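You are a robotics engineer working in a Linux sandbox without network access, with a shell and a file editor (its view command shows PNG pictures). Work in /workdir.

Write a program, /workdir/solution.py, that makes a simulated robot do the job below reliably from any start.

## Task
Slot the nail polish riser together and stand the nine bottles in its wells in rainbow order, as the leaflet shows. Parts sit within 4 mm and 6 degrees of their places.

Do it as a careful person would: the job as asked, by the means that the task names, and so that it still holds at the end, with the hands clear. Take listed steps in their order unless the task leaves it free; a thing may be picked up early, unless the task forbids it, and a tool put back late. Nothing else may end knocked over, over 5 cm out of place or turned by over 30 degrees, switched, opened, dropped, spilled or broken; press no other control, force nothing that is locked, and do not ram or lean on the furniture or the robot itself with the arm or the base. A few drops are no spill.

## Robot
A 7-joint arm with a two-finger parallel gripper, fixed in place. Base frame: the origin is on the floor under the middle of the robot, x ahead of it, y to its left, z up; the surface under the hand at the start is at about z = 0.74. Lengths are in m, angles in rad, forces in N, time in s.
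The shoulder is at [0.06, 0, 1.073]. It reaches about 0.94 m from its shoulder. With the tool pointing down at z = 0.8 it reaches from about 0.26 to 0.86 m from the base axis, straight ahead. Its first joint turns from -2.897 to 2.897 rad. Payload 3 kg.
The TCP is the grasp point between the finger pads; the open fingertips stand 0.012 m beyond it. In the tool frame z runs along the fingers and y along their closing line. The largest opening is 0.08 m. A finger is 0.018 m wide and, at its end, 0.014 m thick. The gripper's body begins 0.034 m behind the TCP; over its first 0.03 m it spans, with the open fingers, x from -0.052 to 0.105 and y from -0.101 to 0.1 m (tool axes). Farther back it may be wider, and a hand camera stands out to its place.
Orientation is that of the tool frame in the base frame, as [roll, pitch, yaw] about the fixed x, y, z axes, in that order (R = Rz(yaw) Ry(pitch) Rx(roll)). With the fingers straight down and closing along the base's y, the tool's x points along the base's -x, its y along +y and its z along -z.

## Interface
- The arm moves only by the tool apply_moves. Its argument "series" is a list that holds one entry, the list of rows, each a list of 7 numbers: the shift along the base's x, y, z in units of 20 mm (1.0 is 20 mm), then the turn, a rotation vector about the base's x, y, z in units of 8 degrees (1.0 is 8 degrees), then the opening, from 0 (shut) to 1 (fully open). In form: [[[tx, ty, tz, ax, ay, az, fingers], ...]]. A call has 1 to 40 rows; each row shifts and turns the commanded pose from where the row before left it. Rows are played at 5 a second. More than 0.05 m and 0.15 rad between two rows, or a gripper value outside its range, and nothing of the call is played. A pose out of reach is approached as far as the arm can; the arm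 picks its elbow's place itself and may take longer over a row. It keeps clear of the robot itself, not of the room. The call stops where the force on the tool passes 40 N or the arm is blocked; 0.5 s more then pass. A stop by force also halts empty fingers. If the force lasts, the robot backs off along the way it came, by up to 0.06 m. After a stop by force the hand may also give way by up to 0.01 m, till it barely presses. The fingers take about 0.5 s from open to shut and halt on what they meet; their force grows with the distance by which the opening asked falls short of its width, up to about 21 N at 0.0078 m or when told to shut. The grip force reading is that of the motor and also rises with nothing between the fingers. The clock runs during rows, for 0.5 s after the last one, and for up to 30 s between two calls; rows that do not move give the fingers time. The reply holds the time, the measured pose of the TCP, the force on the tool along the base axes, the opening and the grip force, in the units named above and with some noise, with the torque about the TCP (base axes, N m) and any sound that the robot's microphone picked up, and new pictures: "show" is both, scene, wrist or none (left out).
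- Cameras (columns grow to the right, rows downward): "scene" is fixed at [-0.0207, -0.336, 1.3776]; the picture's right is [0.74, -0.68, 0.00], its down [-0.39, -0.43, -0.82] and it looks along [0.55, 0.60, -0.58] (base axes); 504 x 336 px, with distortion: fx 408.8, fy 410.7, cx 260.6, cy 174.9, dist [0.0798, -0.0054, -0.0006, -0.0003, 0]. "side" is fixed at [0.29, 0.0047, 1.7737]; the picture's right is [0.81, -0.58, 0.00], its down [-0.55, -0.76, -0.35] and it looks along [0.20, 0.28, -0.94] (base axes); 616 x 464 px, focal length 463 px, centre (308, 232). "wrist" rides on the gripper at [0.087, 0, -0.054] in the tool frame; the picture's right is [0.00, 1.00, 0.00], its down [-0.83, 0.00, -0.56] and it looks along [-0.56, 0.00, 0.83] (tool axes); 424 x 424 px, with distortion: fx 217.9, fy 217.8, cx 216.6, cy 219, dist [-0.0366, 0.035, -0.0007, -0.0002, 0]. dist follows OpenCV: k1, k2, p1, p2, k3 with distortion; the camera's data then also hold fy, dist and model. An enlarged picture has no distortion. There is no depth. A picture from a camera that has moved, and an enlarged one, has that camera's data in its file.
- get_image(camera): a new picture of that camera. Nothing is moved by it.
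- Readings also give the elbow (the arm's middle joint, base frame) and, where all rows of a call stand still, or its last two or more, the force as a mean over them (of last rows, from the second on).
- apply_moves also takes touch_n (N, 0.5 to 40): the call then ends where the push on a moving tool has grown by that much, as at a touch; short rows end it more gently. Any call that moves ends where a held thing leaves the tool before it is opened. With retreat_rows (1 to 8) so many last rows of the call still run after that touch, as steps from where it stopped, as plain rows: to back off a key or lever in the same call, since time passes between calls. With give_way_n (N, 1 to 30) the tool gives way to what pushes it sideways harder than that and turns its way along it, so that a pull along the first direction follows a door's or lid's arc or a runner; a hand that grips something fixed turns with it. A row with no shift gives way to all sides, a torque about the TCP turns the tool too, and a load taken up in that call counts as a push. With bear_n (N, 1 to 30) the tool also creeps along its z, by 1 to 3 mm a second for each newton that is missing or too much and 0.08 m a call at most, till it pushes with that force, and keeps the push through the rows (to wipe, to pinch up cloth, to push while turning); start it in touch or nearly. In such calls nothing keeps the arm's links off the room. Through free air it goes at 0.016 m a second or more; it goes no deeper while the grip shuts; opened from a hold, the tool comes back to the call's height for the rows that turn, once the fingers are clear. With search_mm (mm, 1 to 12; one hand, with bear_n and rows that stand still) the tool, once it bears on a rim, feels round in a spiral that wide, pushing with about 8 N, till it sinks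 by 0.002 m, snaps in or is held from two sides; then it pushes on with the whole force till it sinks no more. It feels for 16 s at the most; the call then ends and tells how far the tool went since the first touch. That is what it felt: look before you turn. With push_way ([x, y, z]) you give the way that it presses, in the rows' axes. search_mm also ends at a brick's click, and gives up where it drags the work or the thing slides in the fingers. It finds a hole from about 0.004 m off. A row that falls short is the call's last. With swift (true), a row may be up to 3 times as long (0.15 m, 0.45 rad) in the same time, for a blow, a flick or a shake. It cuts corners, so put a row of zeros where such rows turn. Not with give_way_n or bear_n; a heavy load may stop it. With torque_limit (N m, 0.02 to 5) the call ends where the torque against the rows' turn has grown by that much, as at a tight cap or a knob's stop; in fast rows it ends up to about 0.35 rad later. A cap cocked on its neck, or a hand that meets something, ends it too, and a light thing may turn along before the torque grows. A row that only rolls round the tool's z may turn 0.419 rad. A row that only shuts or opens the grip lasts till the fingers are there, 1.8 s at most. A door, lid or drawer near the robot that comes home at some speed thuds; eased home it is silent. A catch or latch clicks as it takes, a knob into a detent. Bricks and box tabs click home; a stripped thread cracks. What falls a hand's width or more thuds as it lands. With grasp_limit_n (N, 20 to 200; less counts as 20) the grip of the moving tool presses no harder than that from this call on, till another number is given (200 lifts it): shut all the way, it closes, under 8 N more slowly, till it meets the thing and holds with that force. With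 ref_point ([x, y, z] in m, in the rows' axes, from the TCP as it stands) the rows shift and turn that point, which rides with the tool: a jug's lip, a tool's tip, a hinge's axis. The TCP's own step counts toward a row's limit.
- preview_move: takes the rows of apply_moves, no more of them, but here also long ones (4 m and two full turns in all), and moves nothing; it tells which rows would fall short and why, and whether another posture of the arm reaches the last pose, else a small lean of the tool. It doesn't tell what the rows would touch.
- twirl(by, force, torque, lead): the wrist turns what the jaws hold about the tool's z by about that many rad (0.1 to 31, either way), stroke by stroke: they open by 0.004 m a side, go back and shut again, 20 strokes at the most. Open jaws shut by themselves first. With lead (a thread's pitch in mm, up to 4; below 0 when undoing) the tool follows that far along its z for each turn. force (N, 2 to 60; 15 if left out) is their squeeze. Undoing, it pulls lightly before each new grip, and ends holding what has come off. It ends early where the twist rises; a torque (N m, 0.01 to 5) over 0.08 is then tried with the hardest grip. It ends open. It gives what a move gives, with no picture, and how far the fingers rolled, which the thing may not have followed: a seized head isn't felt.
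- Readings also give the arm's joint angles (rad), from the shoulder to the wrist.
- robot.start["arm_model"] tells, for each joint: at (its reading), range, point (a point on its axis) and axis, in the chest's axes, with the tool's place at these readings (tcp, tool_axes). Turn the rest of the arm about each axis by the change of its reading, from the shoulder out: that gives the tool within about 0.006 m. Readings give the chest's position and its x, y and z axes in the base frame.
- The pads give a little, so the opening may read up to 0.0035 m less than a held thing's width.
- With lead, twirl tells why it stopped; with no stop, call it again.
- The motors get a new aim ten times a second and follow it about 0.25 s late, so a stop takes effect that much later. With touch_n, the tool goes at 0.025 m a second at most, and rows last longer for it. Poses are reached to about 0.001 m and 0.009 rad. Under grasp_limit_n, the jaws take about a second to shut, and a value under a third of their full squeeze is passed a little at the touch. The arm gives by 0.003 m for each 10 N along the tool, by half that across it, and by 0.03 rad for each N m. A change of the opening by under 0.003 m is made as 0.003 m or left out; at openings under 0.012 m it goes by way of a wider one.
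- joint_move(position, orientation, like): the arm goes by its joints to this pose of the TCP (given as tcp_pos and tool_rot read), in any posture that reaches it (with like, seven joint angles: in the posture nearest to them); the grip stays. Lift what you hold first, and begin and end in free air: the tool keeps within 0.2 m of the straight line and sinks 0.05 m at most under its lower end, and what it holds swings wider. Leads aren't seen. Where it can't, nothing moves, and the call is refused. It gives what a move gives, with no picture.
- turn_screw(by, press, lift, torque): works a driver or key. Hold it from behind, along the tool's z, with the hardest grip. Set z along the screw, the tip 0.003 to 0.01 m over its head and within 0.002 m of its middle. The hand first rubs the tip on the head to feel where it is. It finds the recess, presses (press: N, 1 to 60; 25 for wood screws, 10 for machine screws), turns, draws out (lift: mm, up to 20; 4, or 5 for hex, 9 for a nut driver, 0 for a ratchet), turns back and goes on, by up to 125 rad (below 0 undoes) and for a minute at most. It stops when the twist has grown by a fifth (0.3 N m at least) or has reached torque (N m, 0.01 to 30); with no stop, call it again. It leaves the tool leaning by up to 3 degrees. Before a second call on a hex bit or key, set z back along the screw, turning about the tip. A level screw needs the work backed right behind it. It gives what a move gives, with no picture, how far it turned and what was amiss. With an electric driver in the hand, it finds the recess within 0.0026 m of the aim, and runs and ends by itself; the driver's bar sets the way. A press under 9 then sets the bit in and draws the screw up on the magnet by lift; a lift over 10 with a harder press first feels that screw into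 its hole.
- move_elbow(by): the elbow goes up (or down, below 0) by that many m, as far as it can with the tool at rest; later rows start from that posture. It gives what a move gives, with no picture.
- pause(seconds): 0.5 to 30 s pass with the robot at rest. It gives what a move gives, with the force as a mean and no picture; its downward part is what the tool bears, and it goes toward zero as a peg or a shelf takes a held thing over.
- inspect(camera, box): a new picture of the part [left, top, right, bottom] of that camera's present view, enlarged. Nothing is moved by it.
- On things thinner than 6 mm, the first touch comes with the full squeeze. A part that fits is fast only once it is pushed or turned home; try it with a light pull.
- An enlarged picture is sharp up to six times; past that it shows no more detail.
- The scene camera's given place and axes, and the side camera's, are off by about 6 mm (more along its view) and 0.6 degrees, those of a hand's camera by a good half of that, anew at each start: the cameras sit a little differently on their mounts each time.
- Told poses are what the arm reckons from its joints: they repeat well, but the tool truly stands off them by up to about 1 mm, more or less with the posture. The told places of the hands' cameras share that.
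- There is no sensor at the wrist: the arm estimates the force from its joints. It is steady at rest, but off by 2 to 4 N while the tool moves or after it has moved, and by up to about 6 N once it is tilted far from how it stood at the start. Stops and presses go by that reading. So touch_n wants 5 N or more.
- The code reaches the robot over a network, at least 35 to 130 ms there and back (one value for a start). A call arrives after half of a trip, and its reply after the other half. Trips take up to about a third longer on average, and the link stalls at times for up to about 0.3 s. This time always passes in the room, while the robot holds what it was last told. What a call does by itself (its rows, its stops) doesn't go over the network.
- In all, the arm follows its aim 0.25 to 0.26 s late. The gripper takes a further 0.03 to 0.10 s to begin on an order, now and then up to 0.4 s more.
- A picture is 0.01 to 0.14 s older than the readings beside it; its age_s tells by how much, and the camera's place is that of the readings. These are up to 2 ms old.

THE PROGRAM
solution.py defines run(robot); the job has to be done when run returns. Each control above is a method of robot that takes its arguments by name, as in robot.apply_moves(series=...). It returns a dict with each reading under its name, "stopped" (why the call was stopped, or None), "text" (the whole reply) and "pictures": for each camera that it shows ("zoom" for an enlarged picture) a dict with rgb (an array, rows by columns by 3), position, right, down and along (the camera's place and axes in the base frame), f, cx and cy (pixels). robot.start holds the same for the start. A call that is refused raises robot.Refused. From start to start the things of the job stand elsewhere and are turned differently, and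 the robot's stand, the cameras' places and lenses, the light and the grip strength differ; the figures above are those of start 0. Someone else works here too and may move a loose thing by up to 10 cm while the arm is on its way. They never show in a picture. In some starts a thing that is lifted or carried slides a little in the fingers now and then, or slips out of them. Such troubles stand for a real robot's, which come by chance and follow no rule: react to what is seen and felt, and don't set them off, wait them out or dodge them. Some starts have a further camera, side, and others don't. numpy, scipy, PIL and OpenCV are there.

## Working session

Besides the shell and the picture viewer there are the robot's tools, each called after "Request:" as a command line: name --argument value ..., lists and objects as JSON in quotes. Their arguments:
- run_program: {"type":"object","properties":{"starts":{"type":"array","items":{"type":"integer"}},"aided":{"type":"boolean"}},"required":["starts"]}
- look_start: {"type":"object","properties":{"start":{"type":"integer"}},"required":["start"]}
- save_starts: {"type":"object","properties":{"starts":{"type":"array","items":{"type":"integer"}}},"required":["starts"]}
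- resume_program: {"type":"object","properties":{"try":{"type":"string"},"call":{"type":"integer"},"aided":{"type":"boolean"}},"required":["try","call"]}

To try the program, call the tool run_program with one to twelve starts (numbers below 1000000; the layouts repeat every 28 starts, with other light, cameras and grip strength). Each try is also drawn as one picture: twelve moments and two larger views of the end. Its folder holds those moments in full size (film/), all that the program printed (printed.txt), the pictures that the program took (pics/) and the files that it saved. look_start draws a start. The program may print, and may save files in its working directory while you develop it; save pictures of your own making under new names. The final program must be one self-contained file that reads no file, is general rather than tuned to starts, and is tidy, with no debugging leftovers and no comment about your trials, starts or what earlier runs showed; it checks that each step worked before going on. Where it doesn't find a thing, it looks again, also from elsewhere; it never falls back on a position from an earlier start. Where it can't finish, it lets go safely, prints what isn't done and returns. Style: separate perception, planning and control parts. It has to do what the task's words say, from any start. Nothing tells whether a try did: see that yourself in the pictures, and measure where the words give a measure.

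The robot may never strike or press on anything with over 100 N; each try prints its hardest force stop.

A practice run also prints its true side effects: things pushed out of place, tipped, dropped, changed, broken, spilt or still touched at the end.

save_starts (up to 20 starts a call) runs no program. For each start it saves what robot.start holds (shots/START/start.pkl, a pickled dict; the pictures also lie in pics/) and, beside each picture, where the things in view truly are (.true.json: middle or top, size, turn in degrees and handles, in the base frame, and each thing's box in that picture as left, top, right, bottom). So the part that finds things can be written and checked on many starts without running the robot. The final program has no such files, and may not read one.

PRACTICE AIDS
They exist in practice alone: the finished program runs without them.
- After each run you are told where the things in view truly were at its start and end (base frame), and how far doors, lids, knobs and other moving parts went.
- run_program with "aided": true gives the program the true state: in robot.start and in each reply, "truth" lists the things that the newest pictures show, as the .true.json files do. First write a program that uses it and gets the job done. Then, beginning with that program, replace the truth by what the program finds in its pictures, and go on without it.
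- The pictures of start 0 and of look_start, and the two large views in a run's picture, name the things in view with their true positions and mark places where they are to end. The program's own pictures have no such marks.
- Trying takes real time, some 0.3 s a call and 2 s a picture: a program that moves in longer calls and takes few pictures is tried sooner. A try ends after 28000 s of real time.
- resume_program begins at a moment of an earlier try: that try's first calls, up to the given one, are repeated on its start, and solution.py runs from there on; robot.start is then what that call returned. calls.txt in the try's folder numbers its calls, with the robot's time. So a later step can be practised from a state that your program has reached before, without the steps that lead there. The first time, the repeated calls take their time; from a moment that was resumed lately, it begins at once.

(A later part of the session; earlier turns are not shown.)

```bash
cd /workdir; cat src/70_job.py
```

```text
# ======================================================================================
# The job
# ======================================================================================

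class Setback(Exception):
    """A step didn't work out. The job takes a new look and goes on from what it finds."""


class Stuck(Exception):
    """The job can't go on."""


class Lookout:
    """Takes the hand to where it can see, and keeps the world model up to date."""

    def __init__(self, arm, world, planner):
        self.arm, self.world, self.planner = arm, world, planner

    def cross(self, end):
        path = self.planner.path(self.arm.aim, end, max(self.arm.width, self.arm.opening))
        trouble = self.arm.follow(path) if path else "there is no free way"
        if trouble:
            raise Setback(trouble)

    def travel(self, end):
        """Goes to a pose. Over many moves the elbow drifts sideways; it is then first brought up again, in free air."""
        if self.arm.twist > (1.2 if self.world.held else 0.5):
            rest = self.planner.resting_pose(self.arm.aim)
            self.cross(rest)
            with suppress(self.arm.robot.Refused):
                self.arm.take_posture(Reach.posture(rest))
        self.cross(end)

    def look(self, zoom=1.0, toward=None):
        return self.arm.look(self.world.load, zoom, toward)

    def views_of(self, target, away, sides, zoom=1.0):
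        """Views of a point from these (turn, pitch) sides in degrees, as far as the arm can get there.

        A shelf in the hand hides the middle of the picture, so the camera then looks past it.
        """
        aside = 32 * DEG if self.world.held and self.world.held.shape is SHELF else 0
        views = []
        for turn, pitch in sides:
            eye = self.arm.eye @ pose_of(turn=(0, aside * (-1) ** len(views), 0))
            pose = self.planner.viewpoint(eye, target, away, yaw_of(target) + turn * DEG, pitch * DEG)
            if pose is not None:
                self.travel(pose)
                views.append(self.look(zoom, target))
        return views

    def overview(self, turn=0, pitch=23):
        """Views that together cover the felt and the table round it."""
        targets = [moved(self.world.felt, (x, -0.12, FELT_Z - TABLE_Z)) for x in (-0.3, 0, 0.3)]
        if np.linalg.norm(targets[0] - self.arm.pose[:3, 3]) > np.linalg.norm(targets[-1] - self.arm.pose[:3, 3]):
            targets.reverse()
        return [view for target in targets for view in self.views_of(target, 0.46, [(turn, pitch)])]

    def survey(self):
        """Finds the felt and the base, calibrates the hand's camera on the base, then finds the other things."""
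        world, camera = self.world, self.arm.camera
        for turn, pitch in ((0, 23), (60, 10), (-60, 10)):
            views = self.overview(turn, pitch)
            felt, score = find_felt(views) if views else (None, 0)
            if score > 0.3:
                world.set_felt(felt)
                camera.grey = felt_grey(views, felt)
                world.find_first_base(views)
            if not world.base.lost:
                break
        else:
            raise Stuck("the base is nowhere to be seen")
        close = self.views_of(world.base.middle, 0.34, ((-80, 6), (0, 26), (0, -6), (90, 17), (170, 11)), 1.8)
        mount = calibrate(world.base, views + close, [])
        if mount is None:
            world.base.lost = True
            raise Setback("the views of the base don't agree")
        camera.mount = mount
        world.measure_riser(close, (5, 5, 4, 2, 2, 2))
        world.find_surroundings(views)
        world.find(views)
        bottles = [part.middle for part in world.loose() if part.shape is BOTTLE]
        if bottles:
            views += self.views_of(np.mean(bottles, 0), 0.36, ((90, 3), (0, 26)), 1.5)
            world.recheck(views)
            world.find(views)

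    def search(self):
        """Looks for what is lost, or else at what is needed next: first where it was, then all over the table."""
        world = self.world
        for stage, (turn, pitch) in enumerate(((0, 15), (0, 23), (70, 10), (-70, 10))):
            wanted = world.missing() + [part for part, _ in self.planner.tasks()] + [world.base]
            last_seen = wanted[0].middle * (1, 1, 0) + UP * (FELT_Z + 20 * MM)
            views = self.overview(turn, pitch) if stage else []
            views += self.views_of(last_seen, 0.36, ((turn + 45, pitch), (turn - 45, pitch)))
            if views:
                world.recheck(views)
                missing = world.missing()
                world.find(views, thorough=True)
                for part in [part for part in missing if not part.lost and part is not world.base]:
                    self.confirm(part, views)
            if not world.missing():
                return

    def confirm(self, part, views):
        """Checks a part that has been found in a strange place in a closer view of its own."""
        if part.shape is not BOTTLE or tilt_of(part.pose) > 5 * DEG:
            close = self.views_of(part.middle, 0.26, ((0, 10),), 1.3)
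            part.lost = (self.world.measure(part, close, (3, 3, 3, 4, 4, 3)) is False
                         or self.world.measure(part, views + close, (1, 1, 1, 1, 1, 1)) is False)

    def inspect_riser(self):
        """Checks every part of the riser in new views from both sides of its front."""
        world = self.world
        front = wrapped(yaw_of(world.base.pose[:3, 1]) - yaw_of(world.base.middle)) / DEG
        views = self.views_of(world.base.middle + UP * 70 * MM, 0.33, ((front - 30, 15), (front + 30, 15)), 1.4)
        world.inspect(views)


class Handler:
    """Carries out moves, and checks each of their steps in a picture."""

    # Where a part is tried next after it has met the rim of its place, in steps of about the play that it has there.
    TRIALS = ((0, 0), (0, 0), (-1, 0), (0, -1), (0, 1), (1, 0), (-1, -1), (-1, 1), (1, -1), (1, 1), (0, -2), (0, 2))

    def __init__(self, arm, world, lookout):
        self.arm, self.world, self.lookout = arm, world, lookout

    def feel(self, *waypoints):
        if trouble := self.arm.feel(waypoints):
            raise Setback(trouble)

    def go(self, pose):
        if trouble := self.arm.follow([pose], 20 * MM):
            raise Setback(trouble)

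    def rise(self, height):
        self.go(shifted(self.arm.aim, UP * height))

    def close_look(self, shape, pose):
        return self.lookout.look(1.5 if shape is BOTTLE else 1.0, moved(pose, shape.middle))

    def check_surroundings(self, view):
        known = self.world.loose()
        self.world.review(view)
        if gone := [part for part in known if part.lost]:
            raise Setback("%s is no longer where it was" % gone[0].name)

    def check_hold(self, view):
        if not self.world.measure_hold(view):
            raise Setback("%s isn't seen in the hand" % self.world.held.name)

    def locate(self, move, view, close):
        """The pose at which the hand has the move's grip on its part, as this view shows the part.

        Seen from `close` by, its edges have to match very well, but the hand's shadow may dull its colours.
        """
        part, world = move.part, self.world
        spread = (1.5, 1.5, 0.7, 0.7, 0.7, 1) if close else (3, 3, 1, 1, 1, 2)
        margin = 0.15 if close and not world.false_alarms(part) else -0.05
        if part.shape is BOTTLE and tilt_of(part.pose) < 3.5 * DEG:
            part.pose, spread = pose_of(part.middle - BOTTLE.middle), (*spread[:3], 0, 0, 0)
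        if not world.measure(part, [view], spread, margin, by_colour=not close):
            world.miss(part)
            raise Setback("%s is no longer where it was" % part.name)
        shift, turn = mismatch(part.shape, part.pose, move.pick.part)
        if shift > 5 * MM or turn > 6 * DEG:
            raise Setback("%s lies a little differently" % part.name)
        return aligned(part.shape, world.on_floor(part), move.pick.part) @ move.grip.pose

    def pick(self, move):
        arm, part = self.arm, move.part
        arm.opening = move.pick.opening
        self.lookout.travel(shifted(move.pick.tool, UP * HOVER))
        view = self.lookout.look()
        tool = self.locate(move, view, close=False)
        self.check_surroundings(view)
        self.feel(shifted(tool, UP * 60 * MM), tool)
        tool = self.locate(move, self.close_look(part.shape, part.pose), close=True)
        if distance(tool, arm.pose) > 2 * MM:
            self.feel(tool)
        arm.set_fingers(0)
        if abs(arm.width - move.grip.width) > 4 * MM:
            arm.set_fingers(move.pick.opening)
            part.lost = True
            raise Setback("the fingers didn't close on %s" % part.name)
        self.world.take(part, arm.pose, move.grip.pose)
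        if part.shape is PANEL and gap_between(part, self.world.base) < -2 * MM:    # leaning, it would jam in its slot
            self.go(self.tool_for(stood_along(part.pose, self.world.base.pose[:3, 2])))
        self.rise(25 * MM)

    def carry(self, move):
        """Takes the held part to above where it is to go. Returns whether it is still held as it was."""
        hold = self.world.hold
        self.lookout.travel(shifted(move.put.tool, UP * HOVER))
        view = self.lookout.look()
        self.check_hold(view)
        if not move.place:
            self.check_surroundings(view)
        elif self.measure_seat(move, view, (3, 3, 1, 0.5, 0.5, 1.5)) is None:
            self.world.base.lost = True
            raise Setback("the riser is no longer where it was")
        shift, turn = mismatch(move.part.shape, hold, self.world.hold)
        return shift < 25 * MM and turn < 6 * DEG

    def measure_seat(self, move, view, spread):
        """The pose that the move's part gets in its place, as this view shows the riser; None if it isn't there."""
        world, place = self.world, move.place
        if world.measure_riser([view], spread) is False:
            return None
        for _, carrier in world.carriers(place):
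            world.measure(carrier, [view], (0.5, 0.5, 0.3, 0.2, 0.4, 0.2))
        seat = aligned(place.shape, world.seat(place), move.put.part)
        if distance(seat, move.put.part) > 5 * MM:
            raise Setback("the riser stands a little differently")
        return seat

    def tool_for(self, pose, lift=0.0, offset=(0, 0)):
        """The hand's pose that has the held part at this pose, lifted and shifted along the part's own x and y."""
        return shifted(pose, UP * lift + pose[:3, :2] @ offset) @ inverse(self.world.hold)

    def put(self, move):
        """Puts the held part where it is to go. Returns whether the look from above leaves no doubt about it."""
        if move.place:
            self.insert(move)
        else:
            self.set_down(move)
        self.release(move)
        if move.place:
            shift, turn = mismatch(move.part.shape, move.part.pose, self.world.seat(move.place))
            tied = len(self.world.seated) > 3       # panels may lean in their slots till the first shelf rights them
            return shift < 3 * MM and turn < 2 * DEG and tied
        return True

    def press(self, seat, offset, force):
        """Pushes the held part toward its seat with up to this force. Returns how far its highest end stays out."""
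        part = self.world.held
        trouble = self.arm.feel([self.tool_for(seat, -(force / 3 + 1) * MM, offset)], force, 3 * MM)
        if self.arm.width < 2 * MM:
            raise Setback(trouble)
        self.check_hold(self.close_look(part.shape, seat))
        return moved(aligned(part.shape, part.pose, seat) - seat, part.shape.corners)[:, 2].max()

    def insert(self, move):
        """Lowers the held part into its place; where it meets the rim, lifts it, looks again and tries anew."""
        world, part, depth, hold = self.world, move.part, move.place.depth, self.world.hold
        seat = aligned(part.shape, world.seat(move.place), move.put.part)
        self.feel(self.tool_for(seat, 55 * MM), self.tool_for(seat, depth + 12 * MM))
        trials = list(self.TRIALS)
        while trials:
            offset = np.multiply(trials.pop(0), (0.9, 1.2) if part.shape is PANEL else 1.5) * MM
            view = self.close_look(part.shape, seat)
            self.check_hold(view)
            if mismatch(part.shape, hold, world.hold)[1] > 8 * DEG:
                raise Setback("%s has swung in the fingers" % part.name)
            seat = self.measure_seat(move, view, (1, 1, 0.5, 0.2, 0.2, 0.4))
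            if seat is None:
                raise Setback("the riser isn't seen well enough")
            self.go(self.tool_for(seat, depth + 5 * MM, offset))
            height = self.press(seat, offset, 7)
            if 3 * MM < height < depth - 1.5 * MM:
                height = self.press(seat, offset, 14)
            if height < depth / 2 and mismatch(part.shape, part.pose, seat)[0] < 6 * MM:
                if height < -1.2 * MM:      # the base has rocked under the push, and is let up gently
                    self.arm.follow([shifted(self.arm.aim, -UP * height)], 1 * MM)
                part.pose = seat
                return
            if part.pose[:3, 2] @ seat[:3, 1] > 0.7 * DEG:      # it has caught at its front, and belongs farther back
                trials.sort(key=lambda trial: (np.hypot(*trial), -trial[1]))
            self.rise(depth + 9 * MM + seat[2, 3] - part.pose[2, 3])
        raise Setback("%s won't go into its place" % part.name)

    def set_down(self, move):
        self.feel(self.tool_for(move.put.part, 55 * MM), self.tool_for(move.put.part, 15 * MM))
        self.check_hold(self.close_look(move.part.shape, move.put.part))
        self.arm.feel([self.tool_for(move.put.part, 6 * MM), self.tool_for(move.put.part, -5 * MM)], 6, 3 * MM)
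        move.part.pose = self.arm.pose @ self.world.hold

    def set_down_by_feel(self, move):
        """Lowers the held part till it touches and lets it go; for when no picture tells how it is held."""
        self.lookout.travel(shifted(move.put.tool, UP * HOVER))
        self.arm.feel([shifted(move.put.tool, -UP * 20 * MM)], 7, 5 * MM)
        move.part.pose = self.arm.pose @ self.world.hold
        self.release(move)

    def release(self, move):
        world, part = self.world, move.part
        self.arm.set_fingers(move.put.opening)
        world.held = None
        self.rise(HOVER)
        view = self.lookout.look()
        if move.place:
            world.measure_riser([view], (1, 1, 0.5, 0.2, 0.2, 0.4))
        part.lost = not world.measure(part, [view], (0.7, 0.7, 0.5, 0.5, 0.7, 0.5) if move.place else (2, 2, 2, 1, 1, 2))
        world.note_places()
        if part.lost:
            raise Setback("%s didn't stay where it was put" % part.name)


class Job:
    """Works through the leaflet, one move at a time, from whatever state the pictures show."""

    PATIENCE = 28       # how many steps may follow one another without the riser growing

    def __init__(self, robot):
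        self.robot = robot
        self.arm = Arm(robot)
        self.world = World(find_felt([View(robot.start["pictures"]["scene"])])[0])
        self.planner = Planner(Reach(robot.start), self.world)
        self.lookout = Lookout(self.arm, self.world, self.planner)
        self.handler = Handler(self.arm, self.world, self.lookout)
        self.patience = self.PATIENCE
        self.surveyed = False
        self.sought = []        # what was still missing after the last search
        self.unsure = False     # whether something was amiss at the riser since it was last inspected
        self.move = None

    def search(self):
        missing = len(self.world.missing())
        self.unsure |= self.world.base.lost
        self.lookout.search()
        self.sought = self.world.missing()
        if len(self.sought) >= missing:
            self.patience -= self.PATIENCE // 4

    def step(self):
        """Does the next thing that is called for. Returns whether the job is seen to be done."""
        world, planner = self.world, self.planner
        if not self.surveyed:
            self.lookout.survey()
            self.surveyed = True
        elif (world.base.lost and not world.held) or not set(world.missing()) <= set(self.sought):
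            self.search()
        elif self.unsure or not planner.open_places():
            self.lookout.inspect_riser()
            self.unsure = False
            return not world.missing() and not planner.open_places()
        elif world.held:
            if not planner.put_down(self.move):
                raise Stuck("there is no room to put %s down" % world.held.name)
            if self.move.setbacks >= 6 and not self.move.place:
                self.handler.set_down_by_feel(self.move)
            elif self.handler.carry(self.move):
                self.unsure = not self.handler.put(self.move)
        elif move := planner.next_move():
            planner.tried.append((move.part.name, move.grip))
            self.move = move
            self.handler.pick(move)
        else:
            self.search()
            raise Setback("the next part can't be seen or can't be got at")
        return False

    def recover(self):
        """After a setback: notes a part that has slipped out, lifts the hand clear, and gives up a move that keeps failing."""
        arm, world = self.arm, self.world
        if world.held and arm.width < self.move.grip.width - 5 * MM:
            world.held.pose, world.held.lost = arm.pose @ world.hold, True
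            world.held = None
            arm.wait(2.0)
        if not all(self.planner.are_free([arm.aim], OPEN, 8 * MM, -np.inf)):
            arm.feel([shifted(arm.aim, UP * HOVER)], 20)
        if world.held:
            self.unsure |= self.move.place is not None
            self.move.setbacks += 1
            if self.move.setbacks % 3 == 0:
                self.planner.put_away(self.move, away_from=world.held)

    def work(self):
        most = 0
        while self.patience > 0:
            try:
                if self.step():
                    return
            except (Setback, self.robot.Refused) as setback:
                print("Setback:", setback)
                self.recover()
            self.patience -= 1
            if len(self.world.seated) > most:
                most, self.patience = len(self.world.seated), self.PATIENCE
        raise Stuck("it isn't getting any further")

    def let_go(self):
        """Puts down what the hand still holds, on a free spot if there is one, and lifts the hand clear."""
        arm = self.arm
        with suppress(Setback, self.robot.Refused):
            if self.world.held and self.planner.put_away(self.move):
                self.handler.set_down_by_feel(self.move)
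        if self.world.held:
            arm.feel([shifted(arm.aim, UP * (TABLE_Z - arm.aim[2, 3]))], 7)
            arm.set_fingers(arm.width + 10 * MM)
        arm.feel([shifted(arm.aim, UP * max(0, TABLE_Z + 0.25 - arm.aim[2, 3]))], 20)


def run(robot):
    job = Job(robot)
    try:
        job.work()
        print("The riser is built and the nine bottles stand in rainbow order.")
    except Stuck as reason:
        job.let_go()
        undone = [place.name for place in PLACES if job.world.base.lost or place not in job.world.seated]
        print("Stopped: %s. Not in place: %s." % (reason, ", ".join(undone)))
```

```bash
cd /workdir; cat src/35_world.py src/60_control.py; cat dev/trace.py; cat dev/build.sh; ls runs | tail -30
```

```text
@dataclass(eq=False)
class Place:
    """Where a part belongs, in the frame of the riser's base, how deep it goes in, and the places that it rests on."""
    name: str
    shape: Shape
    pose: np.ndarray
    depth: float
    rests_on: tuple = ()

    def takes(self, part):
        return part.shape is self.shape and (self.shape is not BOTTLE or part.name == self.name)


def leaflet_places():
    """The places in the leaflet's order: panels, shelves, then the bottles row by row from the top."""
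    floor = BOARD - SLOT_DEPTH
    panels = tuple(Place(side + " panel", PANEL, pose_of((x, 0, floor)), SLOT_DEPTH)
                   for side, x in (("left", -SLOT_X), ("right", SLOT_X)))
    shelves = [Place(level + " shelf", SHELF, pose_of((0, y, floor + z)), TAB_HEIGHT, panels)
               for level, y, z in zip(("bottom", "middle", "top"), STEP_Y, TREAD_Z)]
    bottles = [Place(colour, BOTTLE, shelf.pose @ pose_of((x, 0, BOARD - WELL_DEPTH)), WELL_DEPTH, (shelf,))
               for row, shelf in zip(RAINBOW, reversed(shelves)) for colour, x in zip(row, WELL_X)]
    return [*panels, *shelves, *bottles]


PLACES = leaflet_places()


class World:
    """What is believed about the table and everything on it, and how pictures keep that up to date."""

    def __init__(self, felt):
        self.set_felt(felt)
        self.base = Thing("base", BASE, felt, lost=True)
        self.parts = [Thing("panel %d" % i, PANEL, felt, lost=True) for i in (1, 2)]
        self.parts += [Thing("shelf %d" % i, SHELF, felt, lost=True) for i in (1, 2, 3)]
        self.parts += [Thing(colour, BOTTLE, felt, lost=True) for colour in COLOURS]
        self.clutter = {}
        self.seated = {}                       # the part in each place of the riser that is filled
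        self.missed = []                       # the (part, pose) pairs at which a single look didn't show the part
        self.held, self.hold = None, None      # the part in the hand, and its pose in the tool frame

    def set_felt(self, felt):
        """Sets the felt's pose, and with it the floor of the work and the leaflet that leans behind it."""
        self.felt = felt
        self.floor = [Thing("felt", FELT, felt), Thing("table", Shape([box((-2e3, 2e3), (-2e3, 2e3), (-99, 0), 2e3)]), felt)]
        self.leaflet = Thing("leaflet", Shape([box((-450, 450), (0, 200), (0, 330), 500)]),
                             felt @ pose_of((0, FELT_HALF[1] + 10 * MM, 0), (-25 * DEG, 0, 0)))

    def things(self, without=()):
        """Everything on the table whose place is known, but for what the hand holds."""
        return [thing for thing in [self.base] + self.parts + list(self.clutter.values())
                if not thing.lost and thing is not self.held and thing not in without]

    def load(self, tool):
        """The held part as it is with the hand at this pose, or None."""
        return self.held and self.held.at(tool @ self.hold)

    def missing(self):
        return [thing for thing in [self.base] + self.parts if thing.lost]

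    def felt_inset(self, points):
        """How far inside the felt's edge these points lie."""
        return (FELT_HALF - np.abs(moved(inverse(self.felt), points)[..., :2])).min(-1)

    def on_floor(self, part):
        """The part's pose, raised out of the floor where an error of measurement has sunk it in."""
        sunk = -room_at(moved(part.pose, part.shape.corners), self.floor).min()
        return shifted(part.pose, UP * max(0, sunk))

    def riser(self):
        """The base and the parts that sit in their places on it, in the leaflet's order."""
        return [self.base] + [self.seated[place] for place in PLACES if place in self.seated]

    def loose(self):
        riser = self.riser()
        return [part for part in self.things(without=riser) if part in self.parts]

    def carriers(self, place):
        """The (place, part) pairs that a part rests on in this place."""
        return [(other, self.seated[other]) for other in place.rests_on if other in self.seated]

    def bears(self, place):
        """Whether another part rests on the one in this place."""
        return any(place in other.rests_on for other in self.seated)

    def seat(self, place):
        """The pose that a part gets in this place, going by the parts that carry it."""
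        nominal = self.base.pose @ place.pose
        seats = [aligned(part.shape, part.pose, nominal) @ inverse(other.pose) for other, part in self.carriers(place)]
        if len(seats) != 2:
            return seats[0] @ place.pose if seats else nominal
        left, right = (moved(seat @ place.pose, (x, 0, TAB_HEIGHT / 2)) for seat, x in zip(seats, (-SLOT_X, SLOT_X)))
        across, up = unit(right - left), nominal[:3, 2]
        return frame_of((left + right) / 2 - up * TAB_HEIGHT / 2, across, np.cross(up, across), up)

    def note_places(self):
        """Notes which parts sit in their places. A part that bears another one can't have left its place."""
        for place in [place for place in PLACES if not self.bears(place)]:
            self.seated.pop(place, None)
            seat = self.seat(place)
            for part in self.things() if len(self.carriers(place)) == len(place.rests_on) else ():
                if place.takes(part) and distance(part.pose, seat) < 4.5 * MM:
                    if mismatch(part.shape, part.pose, seat)[1] < 7 * DEG:
                        self.seated[place] = part

    def take(self, part, tool, grip):
        """Notes that the hand has closed on a part, which the pads centre between them."""
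        self.held, self.hold = part, inverse(grip)
        self.hold[[0, 2], 3] = (inverse(tool) @ aligned(part.shape, part.pose, tool @ self.hold))[[0, 2], 3]

    def measure(self, part, views, spread, margin=-0.05, by_colour=True):
        """Fits a part near where it is believed to be. Returns whether it is there; None if it is out of sight.

        `margin`: by how much the fit has to be better than the least that a true one of its shape is.
        """
        others = self.things(without=[part])
        fast = part.shape is SHELF and part in self.riser() and len(self.seated) > 5      # the riser is built and in use
        result = (fit if fast else refit)(part, views, others, spread)
        if result.count < 25:
            return None
        there = result.match > part.shape.match + margin
        if there and by_colour and part.shape is BOTTLE:
            there = bottle_colours(part.at(result.pose), views, others)[0] > 0.2
        if there:
            part.pose = result.pose
        return bool(there)

    def measure_hold(self, view):
        """Fits the held part in the hand, where it may have slid or swung. Returns whether it is there."""
        def attempt(part, slide, spread):
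            guess = part.at(shifted(part.pose, -UP * slide * MM))
            return fit(guess, [view], self.things(), spread, view.tool, held=True)

        self.held.pose = view.tool @ self.hold
        best = attempt(self.held, 0, (1.5, 0.4, 1, 0.5, 1.5, 0.5))
        if best.count < 50:
            return True                     # mostly hidden; the fingers' width tells that it is there
        results = []
        if best.match < 0.8:
            results += [attempt(self.held, slide, (4, 0.5, 4, 0.7, 6, 0.7)) for slide in (0, 7, 14, 21)]
        if max(result.match for result in [best] + results) < (0.8 if self.held.shape is SHELF else 0.7):
            results += [attempt(guess, 8, (12, 1, 12, 2, 25, 2)) for guess in look_alikes(self.held)]
        best = max([best] + [result for result in results if result.count > 50 and result.match > best.match + 0.05],
                   key=lambda result: result.match)
        # A bottle's cap is centred better by the pads than by a picture, which only tells whether it has slid.
        change = np.linalg.norm(moved(best.pose - self.held.pose, self.held.shape.corners), axis=1).max()
        if best.match > 0.6 and (self.held.shape is not BOTTLE or change > 2.5 * MM):
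            self.held.pose, self.hold = best.pose, inverse(view.tool) @ best.pose
        return best.match > 0.6

    def measure_riser(self, views, spread):
        """As `measure`, for the base and everything that sits on it, as one."""
        members = self.riser()
        riser = joined("riser", members)
        result = refit(riser, views, self.things(without=members), spread)
        if result.count < 25:
            return None
        there = result.match > riser.shape.match
        shift, turn = mismatch(BASE, result.pose, riser.pose)
        swayed = len(self.seated) <= 2 and (shift > 2.5 * MM or turn > 1.5 * DEG)     # as panels do without a shelf
        if swayed or not there:
            bare = refit(self.base, views, self.things(), spread)
            if bare.match > BASE.match and bare.count > 40:
                result, there = bare, True
        if there:
            self.carry_along(members, result.pose)
        return bool(there)

    @staticmethod
    def carry_along(members, pose):
        change = pose @ inverse(members[0].pose)
        for member in members:
            member.pose = change @ member.pose

    def miss(self, part):
        part.lost = True
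        self.missed.append((part, part.pose))

    def false_alarms(self, part):
        """How often the part has been missed at the very place at which a search has found it since."""
        return sum(other is part and distance(pose, part.pose) < 5 * MM for other, pose in self.missed)

    def review(self, view):
        """Marks as lost every loose part that this view ought to show well, and doesn't."""
        for part in self.loose():
            outline, pose = Outline(view, part, self.things(without=[part])), part.pose
            if len(outline) > 0.5 * outline.possible and outline.scale.mean() > 0.6 / MM and self.false_alarms(part) < 2:
                if self.measure(part, [view], (1.5, 1.5, 1, 0.5, 0.5, 0.5)) is False:
                    self.miss(part)
                elif distance(part.pose, pose) < 4 * MM:
                    part.pose = pose        # one look from the side tells less than the looks that found it

    def recheck(self, views):
        """Measures the parts anew in these views, and marks as lost those that are no longer there."""
        if not self.base.lost and self.measure_riser(views, (4, 4, 1, 1, 1, 2)) is False:
            self.base.lost = True
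        for part in self.loose():
            part.lost = self.measure(part, views, (3, 3, 2, 2, 2, 2)) is False
        for place in reversed(PLACES if not self.base.lost else []):
            if place in self.seated and not self.bears(place):
                if self.measure(self.seated[place], views, (1, 1, 1, 1, 1, 1), margin=-0.1) is False:
                    self.seated.pop(place).lost = True
        self.note_places()

    def inspect(self, views):
        """As `recheck`, in views of the riser. While it is being built, its base may rock and its panels may lean."""
        for member in self.riser() if len(self.seated) <= 5 else ():
            self.measure(member, views, (3, 3, 3, 3, 3, 3))
        self.recheck(views)

    def find_base(self, views):
        """Looks for the bare base anywhere; or, with what was fitted to it, round about where it was."""
        members = self.riser()
        others = self.things(without=members)
        if not self.seated:
            poses = [aligned(BASE, pose, flat_pose(0, 0, 0, yaw_of(pose[:3, 3]) - np.pi / 2))
                     for pose in find_parts(BASE, views, self.felt, others, 1)]
        else:
            empty = [member for member in members if member.shape is not BOTTLE]
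            risers = [joined("riser", things) for things in {tuple(members), tuple(empty)}]
            fits = [fit(riser.at(shifted(riser.pose, (*shift, 0))), views[-2:], others, (14, 14, 2, 1, 1, 8))
                    for riser in risers for shift in itertools.product(np.arange(-90, 91, 45) * MM, repeat=2)]
            fits = [result for result in fits if result.match > 0.6 and result.count > 100]
            poses = [max(fits, key=lambda result: result.match).pose] if fits else []
        for pose in poses:
            self.carry_along(members, pose)
            self.base.lost = False

    def find_first_base(self, views):
        """Looks for the base in one view at a time, as views don't agree before their camera is calibrated."""
        for view in views:
            if self.base.lost:
                self.find_base([view])

    def find_surroundings(self, views):
        self.set_felt(fit(self.floor[0], views, [self.base], (8, 8, 0, 0, 0, 1.2)).pose)
        if cloth := find_cloth(views, self.felt):
            self.clutter["cloth"] = cloth

    def find_in_places(self, views):
        """Looks for lost parts that have dropped into a place of the riser or onto its rim."""
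        for place, rim in itertools.product(PLACES, (False, True)):
            carriers = self.carriers(place)
            others = self.things(without=[self.base] + [carrier for _, carrier in carriers])
            for part in self.missing() if place not in self.seated and len(carriers) == len(place.rests_on) else ():
                guess = part.at(shifted(self.seat(place), UP * place.depth * rim))
                if part.shape is place.shape and not overlaps(guess, others):
                    if self.measure(guess, views, (2, 2, 3, 3, 3, 2), margin=0) and not overlaps(guess, others):
                        part.pose, part.lost = guess.pose, False
                        others.append(part)
                        self.note_places()

    def find(self, views, thorough=False):
        """Looks for the lost things in these views; if `thorough`, also for fallen ones and on top of the riser."""
        if self.base.lost:
            self.find_base(views)
        if thorough and not self.base.lost:
            self.find_in_places(views)
        levels = [FELT_Z - 2 * MM] + [FELT_Z + z for z in (BOARD, *(TREAD_Z + 22 * MM)) if thorough]
        for odd, shape in itertools.product((False, True)[:1 + thorough], (SHELF, PANEL)):
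            wanted = [part for part in self.missing() if part.shape is shape]
            others = self.things(without=self.clutter.values())
            poses = find_parts(shape, views, self.felt, others, len(wanted), levels[:3] if odd else levels, odd) if wanted else []
            for part, pose in zip(wanted, poses):
                part.pose, part.lost = pose, False
            if shape is PANEL and len(poses) == 2 and (holder := holder_under(poses)) is not None:
                self.clutter["holder"] = Thing("holder", HOLDER, holder)
        for bottle in self.missing():
            pose = find_bottle(bottle.name, views, self.felt, self.things(), levels) if bottle.shape is BOTTLE else None
            if pose is not None:
                bottle.pose, bottle.lost = pose, False
        self.note_places()


# ======================================================================================
# Control
# ======================================================================================

class Arm:
    """Moves the hand, works the fingers and takes pictures with the hand's camera."""

    def __init__(self, robot):
        self.robot = robot
        self.note(robot.start)
        self.aim, self.opening = self.pose, OPEN
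        picture = robot.start["pictures"]["wrist"]
        self.camera = Camera()
        self.eye = inverse(self.pose) @ camera_pose(picture)
        self.frame_size = np.array(np.shape(picture["rgb"])[1::-1])
        self.lens = picture["f"], np.array([picture["cx"], picture["cy"]])

    def note(self, reply):
        self.pose = pose_of(reply["tcp_pos"], Rotation.from_euler("xyz", reply["tool_rot"]).as_rotvec())
        self.width = reply["width"]
        self.twist = abs(reply["joint angles"][2])      # of the upper arm: about zero while the elbow is up

    def play(self, poses, **options):
        """Runs through these poses, one to a row. Returns why the arm stopped short, or None."""
        for first in range(0, len(poses), 40):
            rows = []
            for pose in poses[first:first + 40]:
                shift = (pose[:3, 3] - self.aim[:3, 3]) / (20 * MM)
                turn = turn_of(pose[:3, :3] @ self.aim[:3, :3].T) / (8 * DEG)
                rows.append([*map(float, shift), *map(float, turn), float(self.opening / OPEN)])
                self.aim = pose
            reply = self.robot.apply_moves(series=[rows], **options)
            self.note(reply)
            if reply["stopped"] or distance(self.pose, self.aim) > 6 * MM:
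                self.aim = self.pose
                return reply["stopped"] or "the hand fell short"
        # The commanded pose is only known through the measured one, so the belief in it is eased toward that.
        self.aim = shifted(self.aim, 0.35 * (self.pose - self.aim)[:3, 3])
        return None

    def follow(self, waypoints, stride=40 * MM, **options):
        """Goes through the waypoints in straight lines, with a short halt at each."""
        poses = [self.aim]
        for waypoint in waypoints:
            if not np.allclose(waypoint, poses[-1], atol=1e-5):
                poses += poses_between(poses[-1], waypoint, stride, 0.13) + [waypoint]
        return self.play(poses[1:], **options)

    def feel(self, waypoints, force=10, stride=10 * MM):
        """As `follow`, but slowly, and only till the hand meets this much resistance."""
        return self.follow(waypoints, stride, touch_n=force)

    def set_fingers(self, opening):
        """Opens or shuts the fingers; a little higher up if their tips meet the floor on the way."""
        self.opening = min(opening, OPEN)
        if self.play([self.aim] * 3):
            self.play([shifted(self.aim, UP * 1.5 * MM)] * 3)

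    def take_posture(self, joints):
        """Goes into the posture nearest to these joint angles in which the hand is where it is now."""
        angles = Rotation.from_matrix(self.aim[:3, :3]).as_euler("xyz")
        reply = self.robot.joint_move(position=self.aim[:3, 3].tolist(), orientation=angles.tolist(),
                                      like=[float(angle) for angle in joints])
        self.note(reply)
        if reply["stopped"]:
            self.aim = self.pose

    def wait(self, seconds):
        self.note(self.robot.pause(seconds=seconds))

    def look(self, load, zoom=1.0, toward=None):
        """A view, enlarged about the point `toward` as far as the frame allows. `load(tool)` is what the hand holds."""
        f, middle = self.lens
        if toward is not None:
            local = moved(inverse(self.pose @ self.eye), toward)
            middle = middle + f * local[:2] / local[2]
        half = self.frame_size / 2 / zoom
        middle = np.clip(middle, half, self.frame_size - half)
        corners = [float(value) for value in (*(middle - half), *(middle + half))]
        picture = self.robot.inspect(camera="wrist", box=corners)["pictures"]["zoom"]
        self.pose = camera_pose(picture) @ inverse(self.eye)
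        return View(picture, self.camera, self.pose, self.width, load(self.pose))


# ---- dev tracing (not part of the final program) ----
import pickle as _pickle, time as _time, sys as _sys, traceback as _tb
_plain_run = run
_CAP = 1500
_FAULTS = {}
def run(robot):
    LOG = []; T0 = _time.time(); state = dict(n=0, clock=0, truth=None, job=None, pic=0)
    trace = open('trace.txt', 'w')
    def note(*a): print('%4d %5.0f' % (state['n'], state['clock']), *a, file=trace, flush=True)
    class Proxy:
        start = robot.start; Refused = robot.Refused
        def __getattr__(s, k):
            f = getattr(robot, k)
            def g(**kw):
                if k == 'apply_moves' and state.get('drop') is not None:
                    rows = kw['series'][0][:state.pop('drop')]; w = state['job'].arm.width
                    note('INJECT drop after', len(rows), 'rows'); state['n'] += 1
                    f(series=[rows + [[0] * 6 + [(w + .012) / .08]] * 3]); r = f(series=[[[0] * 7] * 3]); state['n'] += 1
                    r['stopped'] = 'injected: the held thing left the tool'; return r
                r = f(**kw); state['n'] += 1; state['clock'] = r.get('clock', state['clock'])
                if k == 'joint_move': note('JOINT MOVE', np.round(state.get('q', 0), 2), '->', np.round(r['joint angles'], 2), r['stopped'], np.round((np.array(r['tcp_pos']) - kw['position']) * 1000, 1), 'held', state['job'].world.held and state['job'].world.held.name)
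                if 'joint angles' in r: state['q'] = r['joint angles']; state.setdefault('Q', []).append((state['n'], r['joint angles']))
                if k == 'inspect': state['truth'] = r.get('truth'); state['pic'] = state['n']
                if r.get('stopped') and (kw.get('touch_n') not in (6, 7, 14) or r.get('width') < 0.002): note('   stop:', r['stopped'], 'w', r.get('width'), 'F', r.get('wrist_force'))
                if 'sound' in r.get('text', '').lower() or 'heard' in r.get('text', '').lower(): note('   text:', [l for l in r['text'].split('\n') if 'sound' in l.lower() or 'heard' in l.lower()])
                return r
            return g
    SH = {'riser base': BASE, 'stepped side panel': PANEL, 'riser shelf': SHELF, 'polish bottle': BOTTLE}
    def err(th):
        tr = [t for t in (state['truth'] or []) if SH.get(t['name']) is th.shape]
        if not tr: return ''
        t = min(tr, key=lambda t: np.linalg.norm(th.middle - t['centre']))
        return 'err %s tilt %.1f/%s' % (((th.middle - t['centre']) / MM).round(1), tilt_of(th.pose) / DEG, t.get('tilt'))
    def rel(a, b):
        d = inverse(a) @ b; return np.r_[d[:3, 3] / MM, turn_of(d) / DEG].round(1)
    np.set_printoptions(suppress=True, linewidth=200)
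    def wrap(cls, name, before=None, after=None):
        f = getattr(cls, name)
        def g(self, *a, **k):
            c = before(self, *a, **k) if before else None
            r = f(self, *a, **k)
            if after: after(self, r, c, *a, **k)
            return r
        setattr(cls, name, g)
    def snap():
        w = state['job'].world
        return dict(felt=w.felt, things=[(t.name, t.pose.copy(), t.lost) for t in [w.base] + w.parts], seated={p.name: t.name for p, t in w.seated.items()}, held=w.held and w.held.name, hold=w.hold,
                    clutter={k: (t.pose, t.shape.corners.min(0), t.shape.corners.max(0)) for k, t in w.clutter.items()})
    def looked(self, v, c, *a, **k):
        v.n = state['pic']
        who = [f.name for f in _tb.extract_stack() if f.name not in ('g', 'looked', 'look', 'close_look')][-1]
        LOG.append(dict(n=v.n, who=who, tool=v.tool, width=self.width, truth=state['truth'], world=snap(), mount=self.camera.mount, grey=self.camera.grey))
    wrap(Job, '__init__', before=lambda s, r: state.update(job=s))
    wrap(Arm, 'look', after=looked)
    G = globals(); plain_fit = G['fit']
    def fit2(*a, **k):
        state['fit'] = r = plain_fit(*a, **k); return r
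    G['fit'] = fit2
    def fs(): return 'm %.2f n %d' % (state['fit'].match, state['fit'].count)
    wrap(World, 'measure', before=lambda s, p, *a, **k: p.pose, after=lambda s, r, c, p, v, sp, margin=1, by_colour=True: note('  measure', p.name, r, fs(), rel(c, p.pose), err(p)) if (r is False and margin) or (len(v) == 1 and r and 'review' not in [f.name for f in _tb.extract_stack()]) else None)
    wrap(World, 'measure_riser', before=lambda s, *a, **k: s.base.pose, after=lambda s, r, c, v, sp: note('  riser', r, fs(), rel(c, s.base.pose), err(s.base)))
    wrap(World, 'measure_hold', before=lambda s, v: s.hold, after=lambda s, r, c, v: note('  hold', r, fs(), rel(np.eye(4), s.hold @ inverse(c)), err(s.held)))
    wrap(World, 'find', after=lambda s, r, c, *a, **k: note('find -> missing', [t.name for t in s.missing()]))
    wrap(Lookout, 'survey', after=lambda s, r, c: note('surveyed; mount', rel(np.eye(4), s.arm.camera.mount), 'real %.0fs' % (_time.time() - T0)))
    wrap(Handler, 'pick', before=lambda s, m: note('PICK', m.part.name, '->', m.place and m.place.name, 'cost %.1f' % m.cost, 'at', m.part.middle.round(3), 'tilt %.0f' % (tilt_of(m.part.pose) / DEG), 'pick', (tool_angles(m.pick.tool) / DEG).round(), 'put', (tool_angles(m.put.tool) / DEG).round(), 'open %.0f' % (m.pick.opening / MM), 'real %.0fs' % (_time.time() - T0)))
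    wrap(World, 'inspect', after=lambda s, r, c, v: note('INSPECTED', len(v), 'views; base tilt %.1f' % (tilt_of(s.base.pose) / DEG), err(s.base), *['| %s %s' % (p.name, rel(s.base.pose @ p.pose, aligned(t.shape, t.pose, s.base.pose @ p.pose))) for p, t in s.seated.items() if t.shape is not BOTTLE], len(s.seated)))
    wrap(Handler, 'carry', before=lambda s, m: note('PUT', m.part.name, '->', m.place and m.place.name))
    wrap(Handler, 'press', after=lambda s, r, c, seat, off, f: note('  PRESS', f, 'height %.1f' % (r / MM), rel(seat, aligned(s.world.held.shape, s.world.held.pose, seat))))
    faults = list(_FAULTS.get(tuple(np.round(robot.start['pictures']['scene']['position'], 4)), [])); counts = {}
    def inject(s, m):
        kind = 'bottle' if m.part.shape is BOTTLE else m.part.name[:5]
        counts[kind] = counts.get(kind, 0) + 1
        for ft in faults:
            if ft[1:3] == (kind, counts[kind]):
                if ft[0] == 'drop': state['drop'] = ft[3]
                if ft[0] == 'blind': state['blind'] = m; note('INJECT blind')
                if ft[0] == 'shift':
                    w = s.world; note('INJECT shift', ft[3]); w.carry_along(w.riser(), shifted(w.base.pose, (*ft[3], 0)))
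    wrap(Handler, 'pick', after=lambda s, r, c, m: inject(s, m))
    plain_hold = World.measure_hold
    World.measure_hold = lambda s, v: False if state.get('blind') is state['job'].move else plain_hold(s, v)
    wrap(Handler, 'set_down_by_feel', before=lambda s, m: note('BY FEEL', m.part.name))
    plain_base = World.find_base
    World.find_base = lambda s, v: None if s.held and ('nofind',) in faults else plain_base(s, v)
    def capped(s):
        if any(ft[0] == 'end' and len(s.world.seated) >= ft[1] and not s.world.missing() for ft in faults): raise Stuck('dev end')
        if state['clock'] > _CAP: raise Stuck('dev cap')
    wrap(Job, 'step', before=capped)
    wrap(Job, 'recover', before=lambda s: note('SETBACK', _sys.exc_info()[1]))
    try:
        _plain_run(Proxy())
    except Exception:
        note(_tb.format_exc()); print(_tb.format_exc()[-1500:])
    import resource; note('END real %.0fs cpu %.0fs mem %d' % (_time.time() - T0, _time.process_time(), resource.getrusage(0).ru_maxrss / 1024))
    _pickle.dump(dict(log=LOG, Q=state.get('Q'), end=snap(), start={k: v for k, v in robot.start.items() if k != 'pictures'}), open('trace.pkl', 'wb'))
#!/bin/bash
cd /workdir
if [ "$1" = final ]; then cat src/*.py > solution.py; else cat src/*.py dev/trace.py > solution.py; fi
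python -c "import ast;ast.parse(open('solution.py').read())" && python -m pyflakes solution.py 2>/dev/null | head
040_start181
041_start179
041_start180
041_start181
041_start182
041_start191
042_start192
042_start193
042_start194
042_start195
042_start196
042_start197
042_start198
042_start199
042_start200
042_start201
042_start202
042_start203
044_start204
044_start205
044_start206
044_start207
044_start208
044_start209
044_start210
044_start211
044_start212
044_start213
044_start214
044_start215
```

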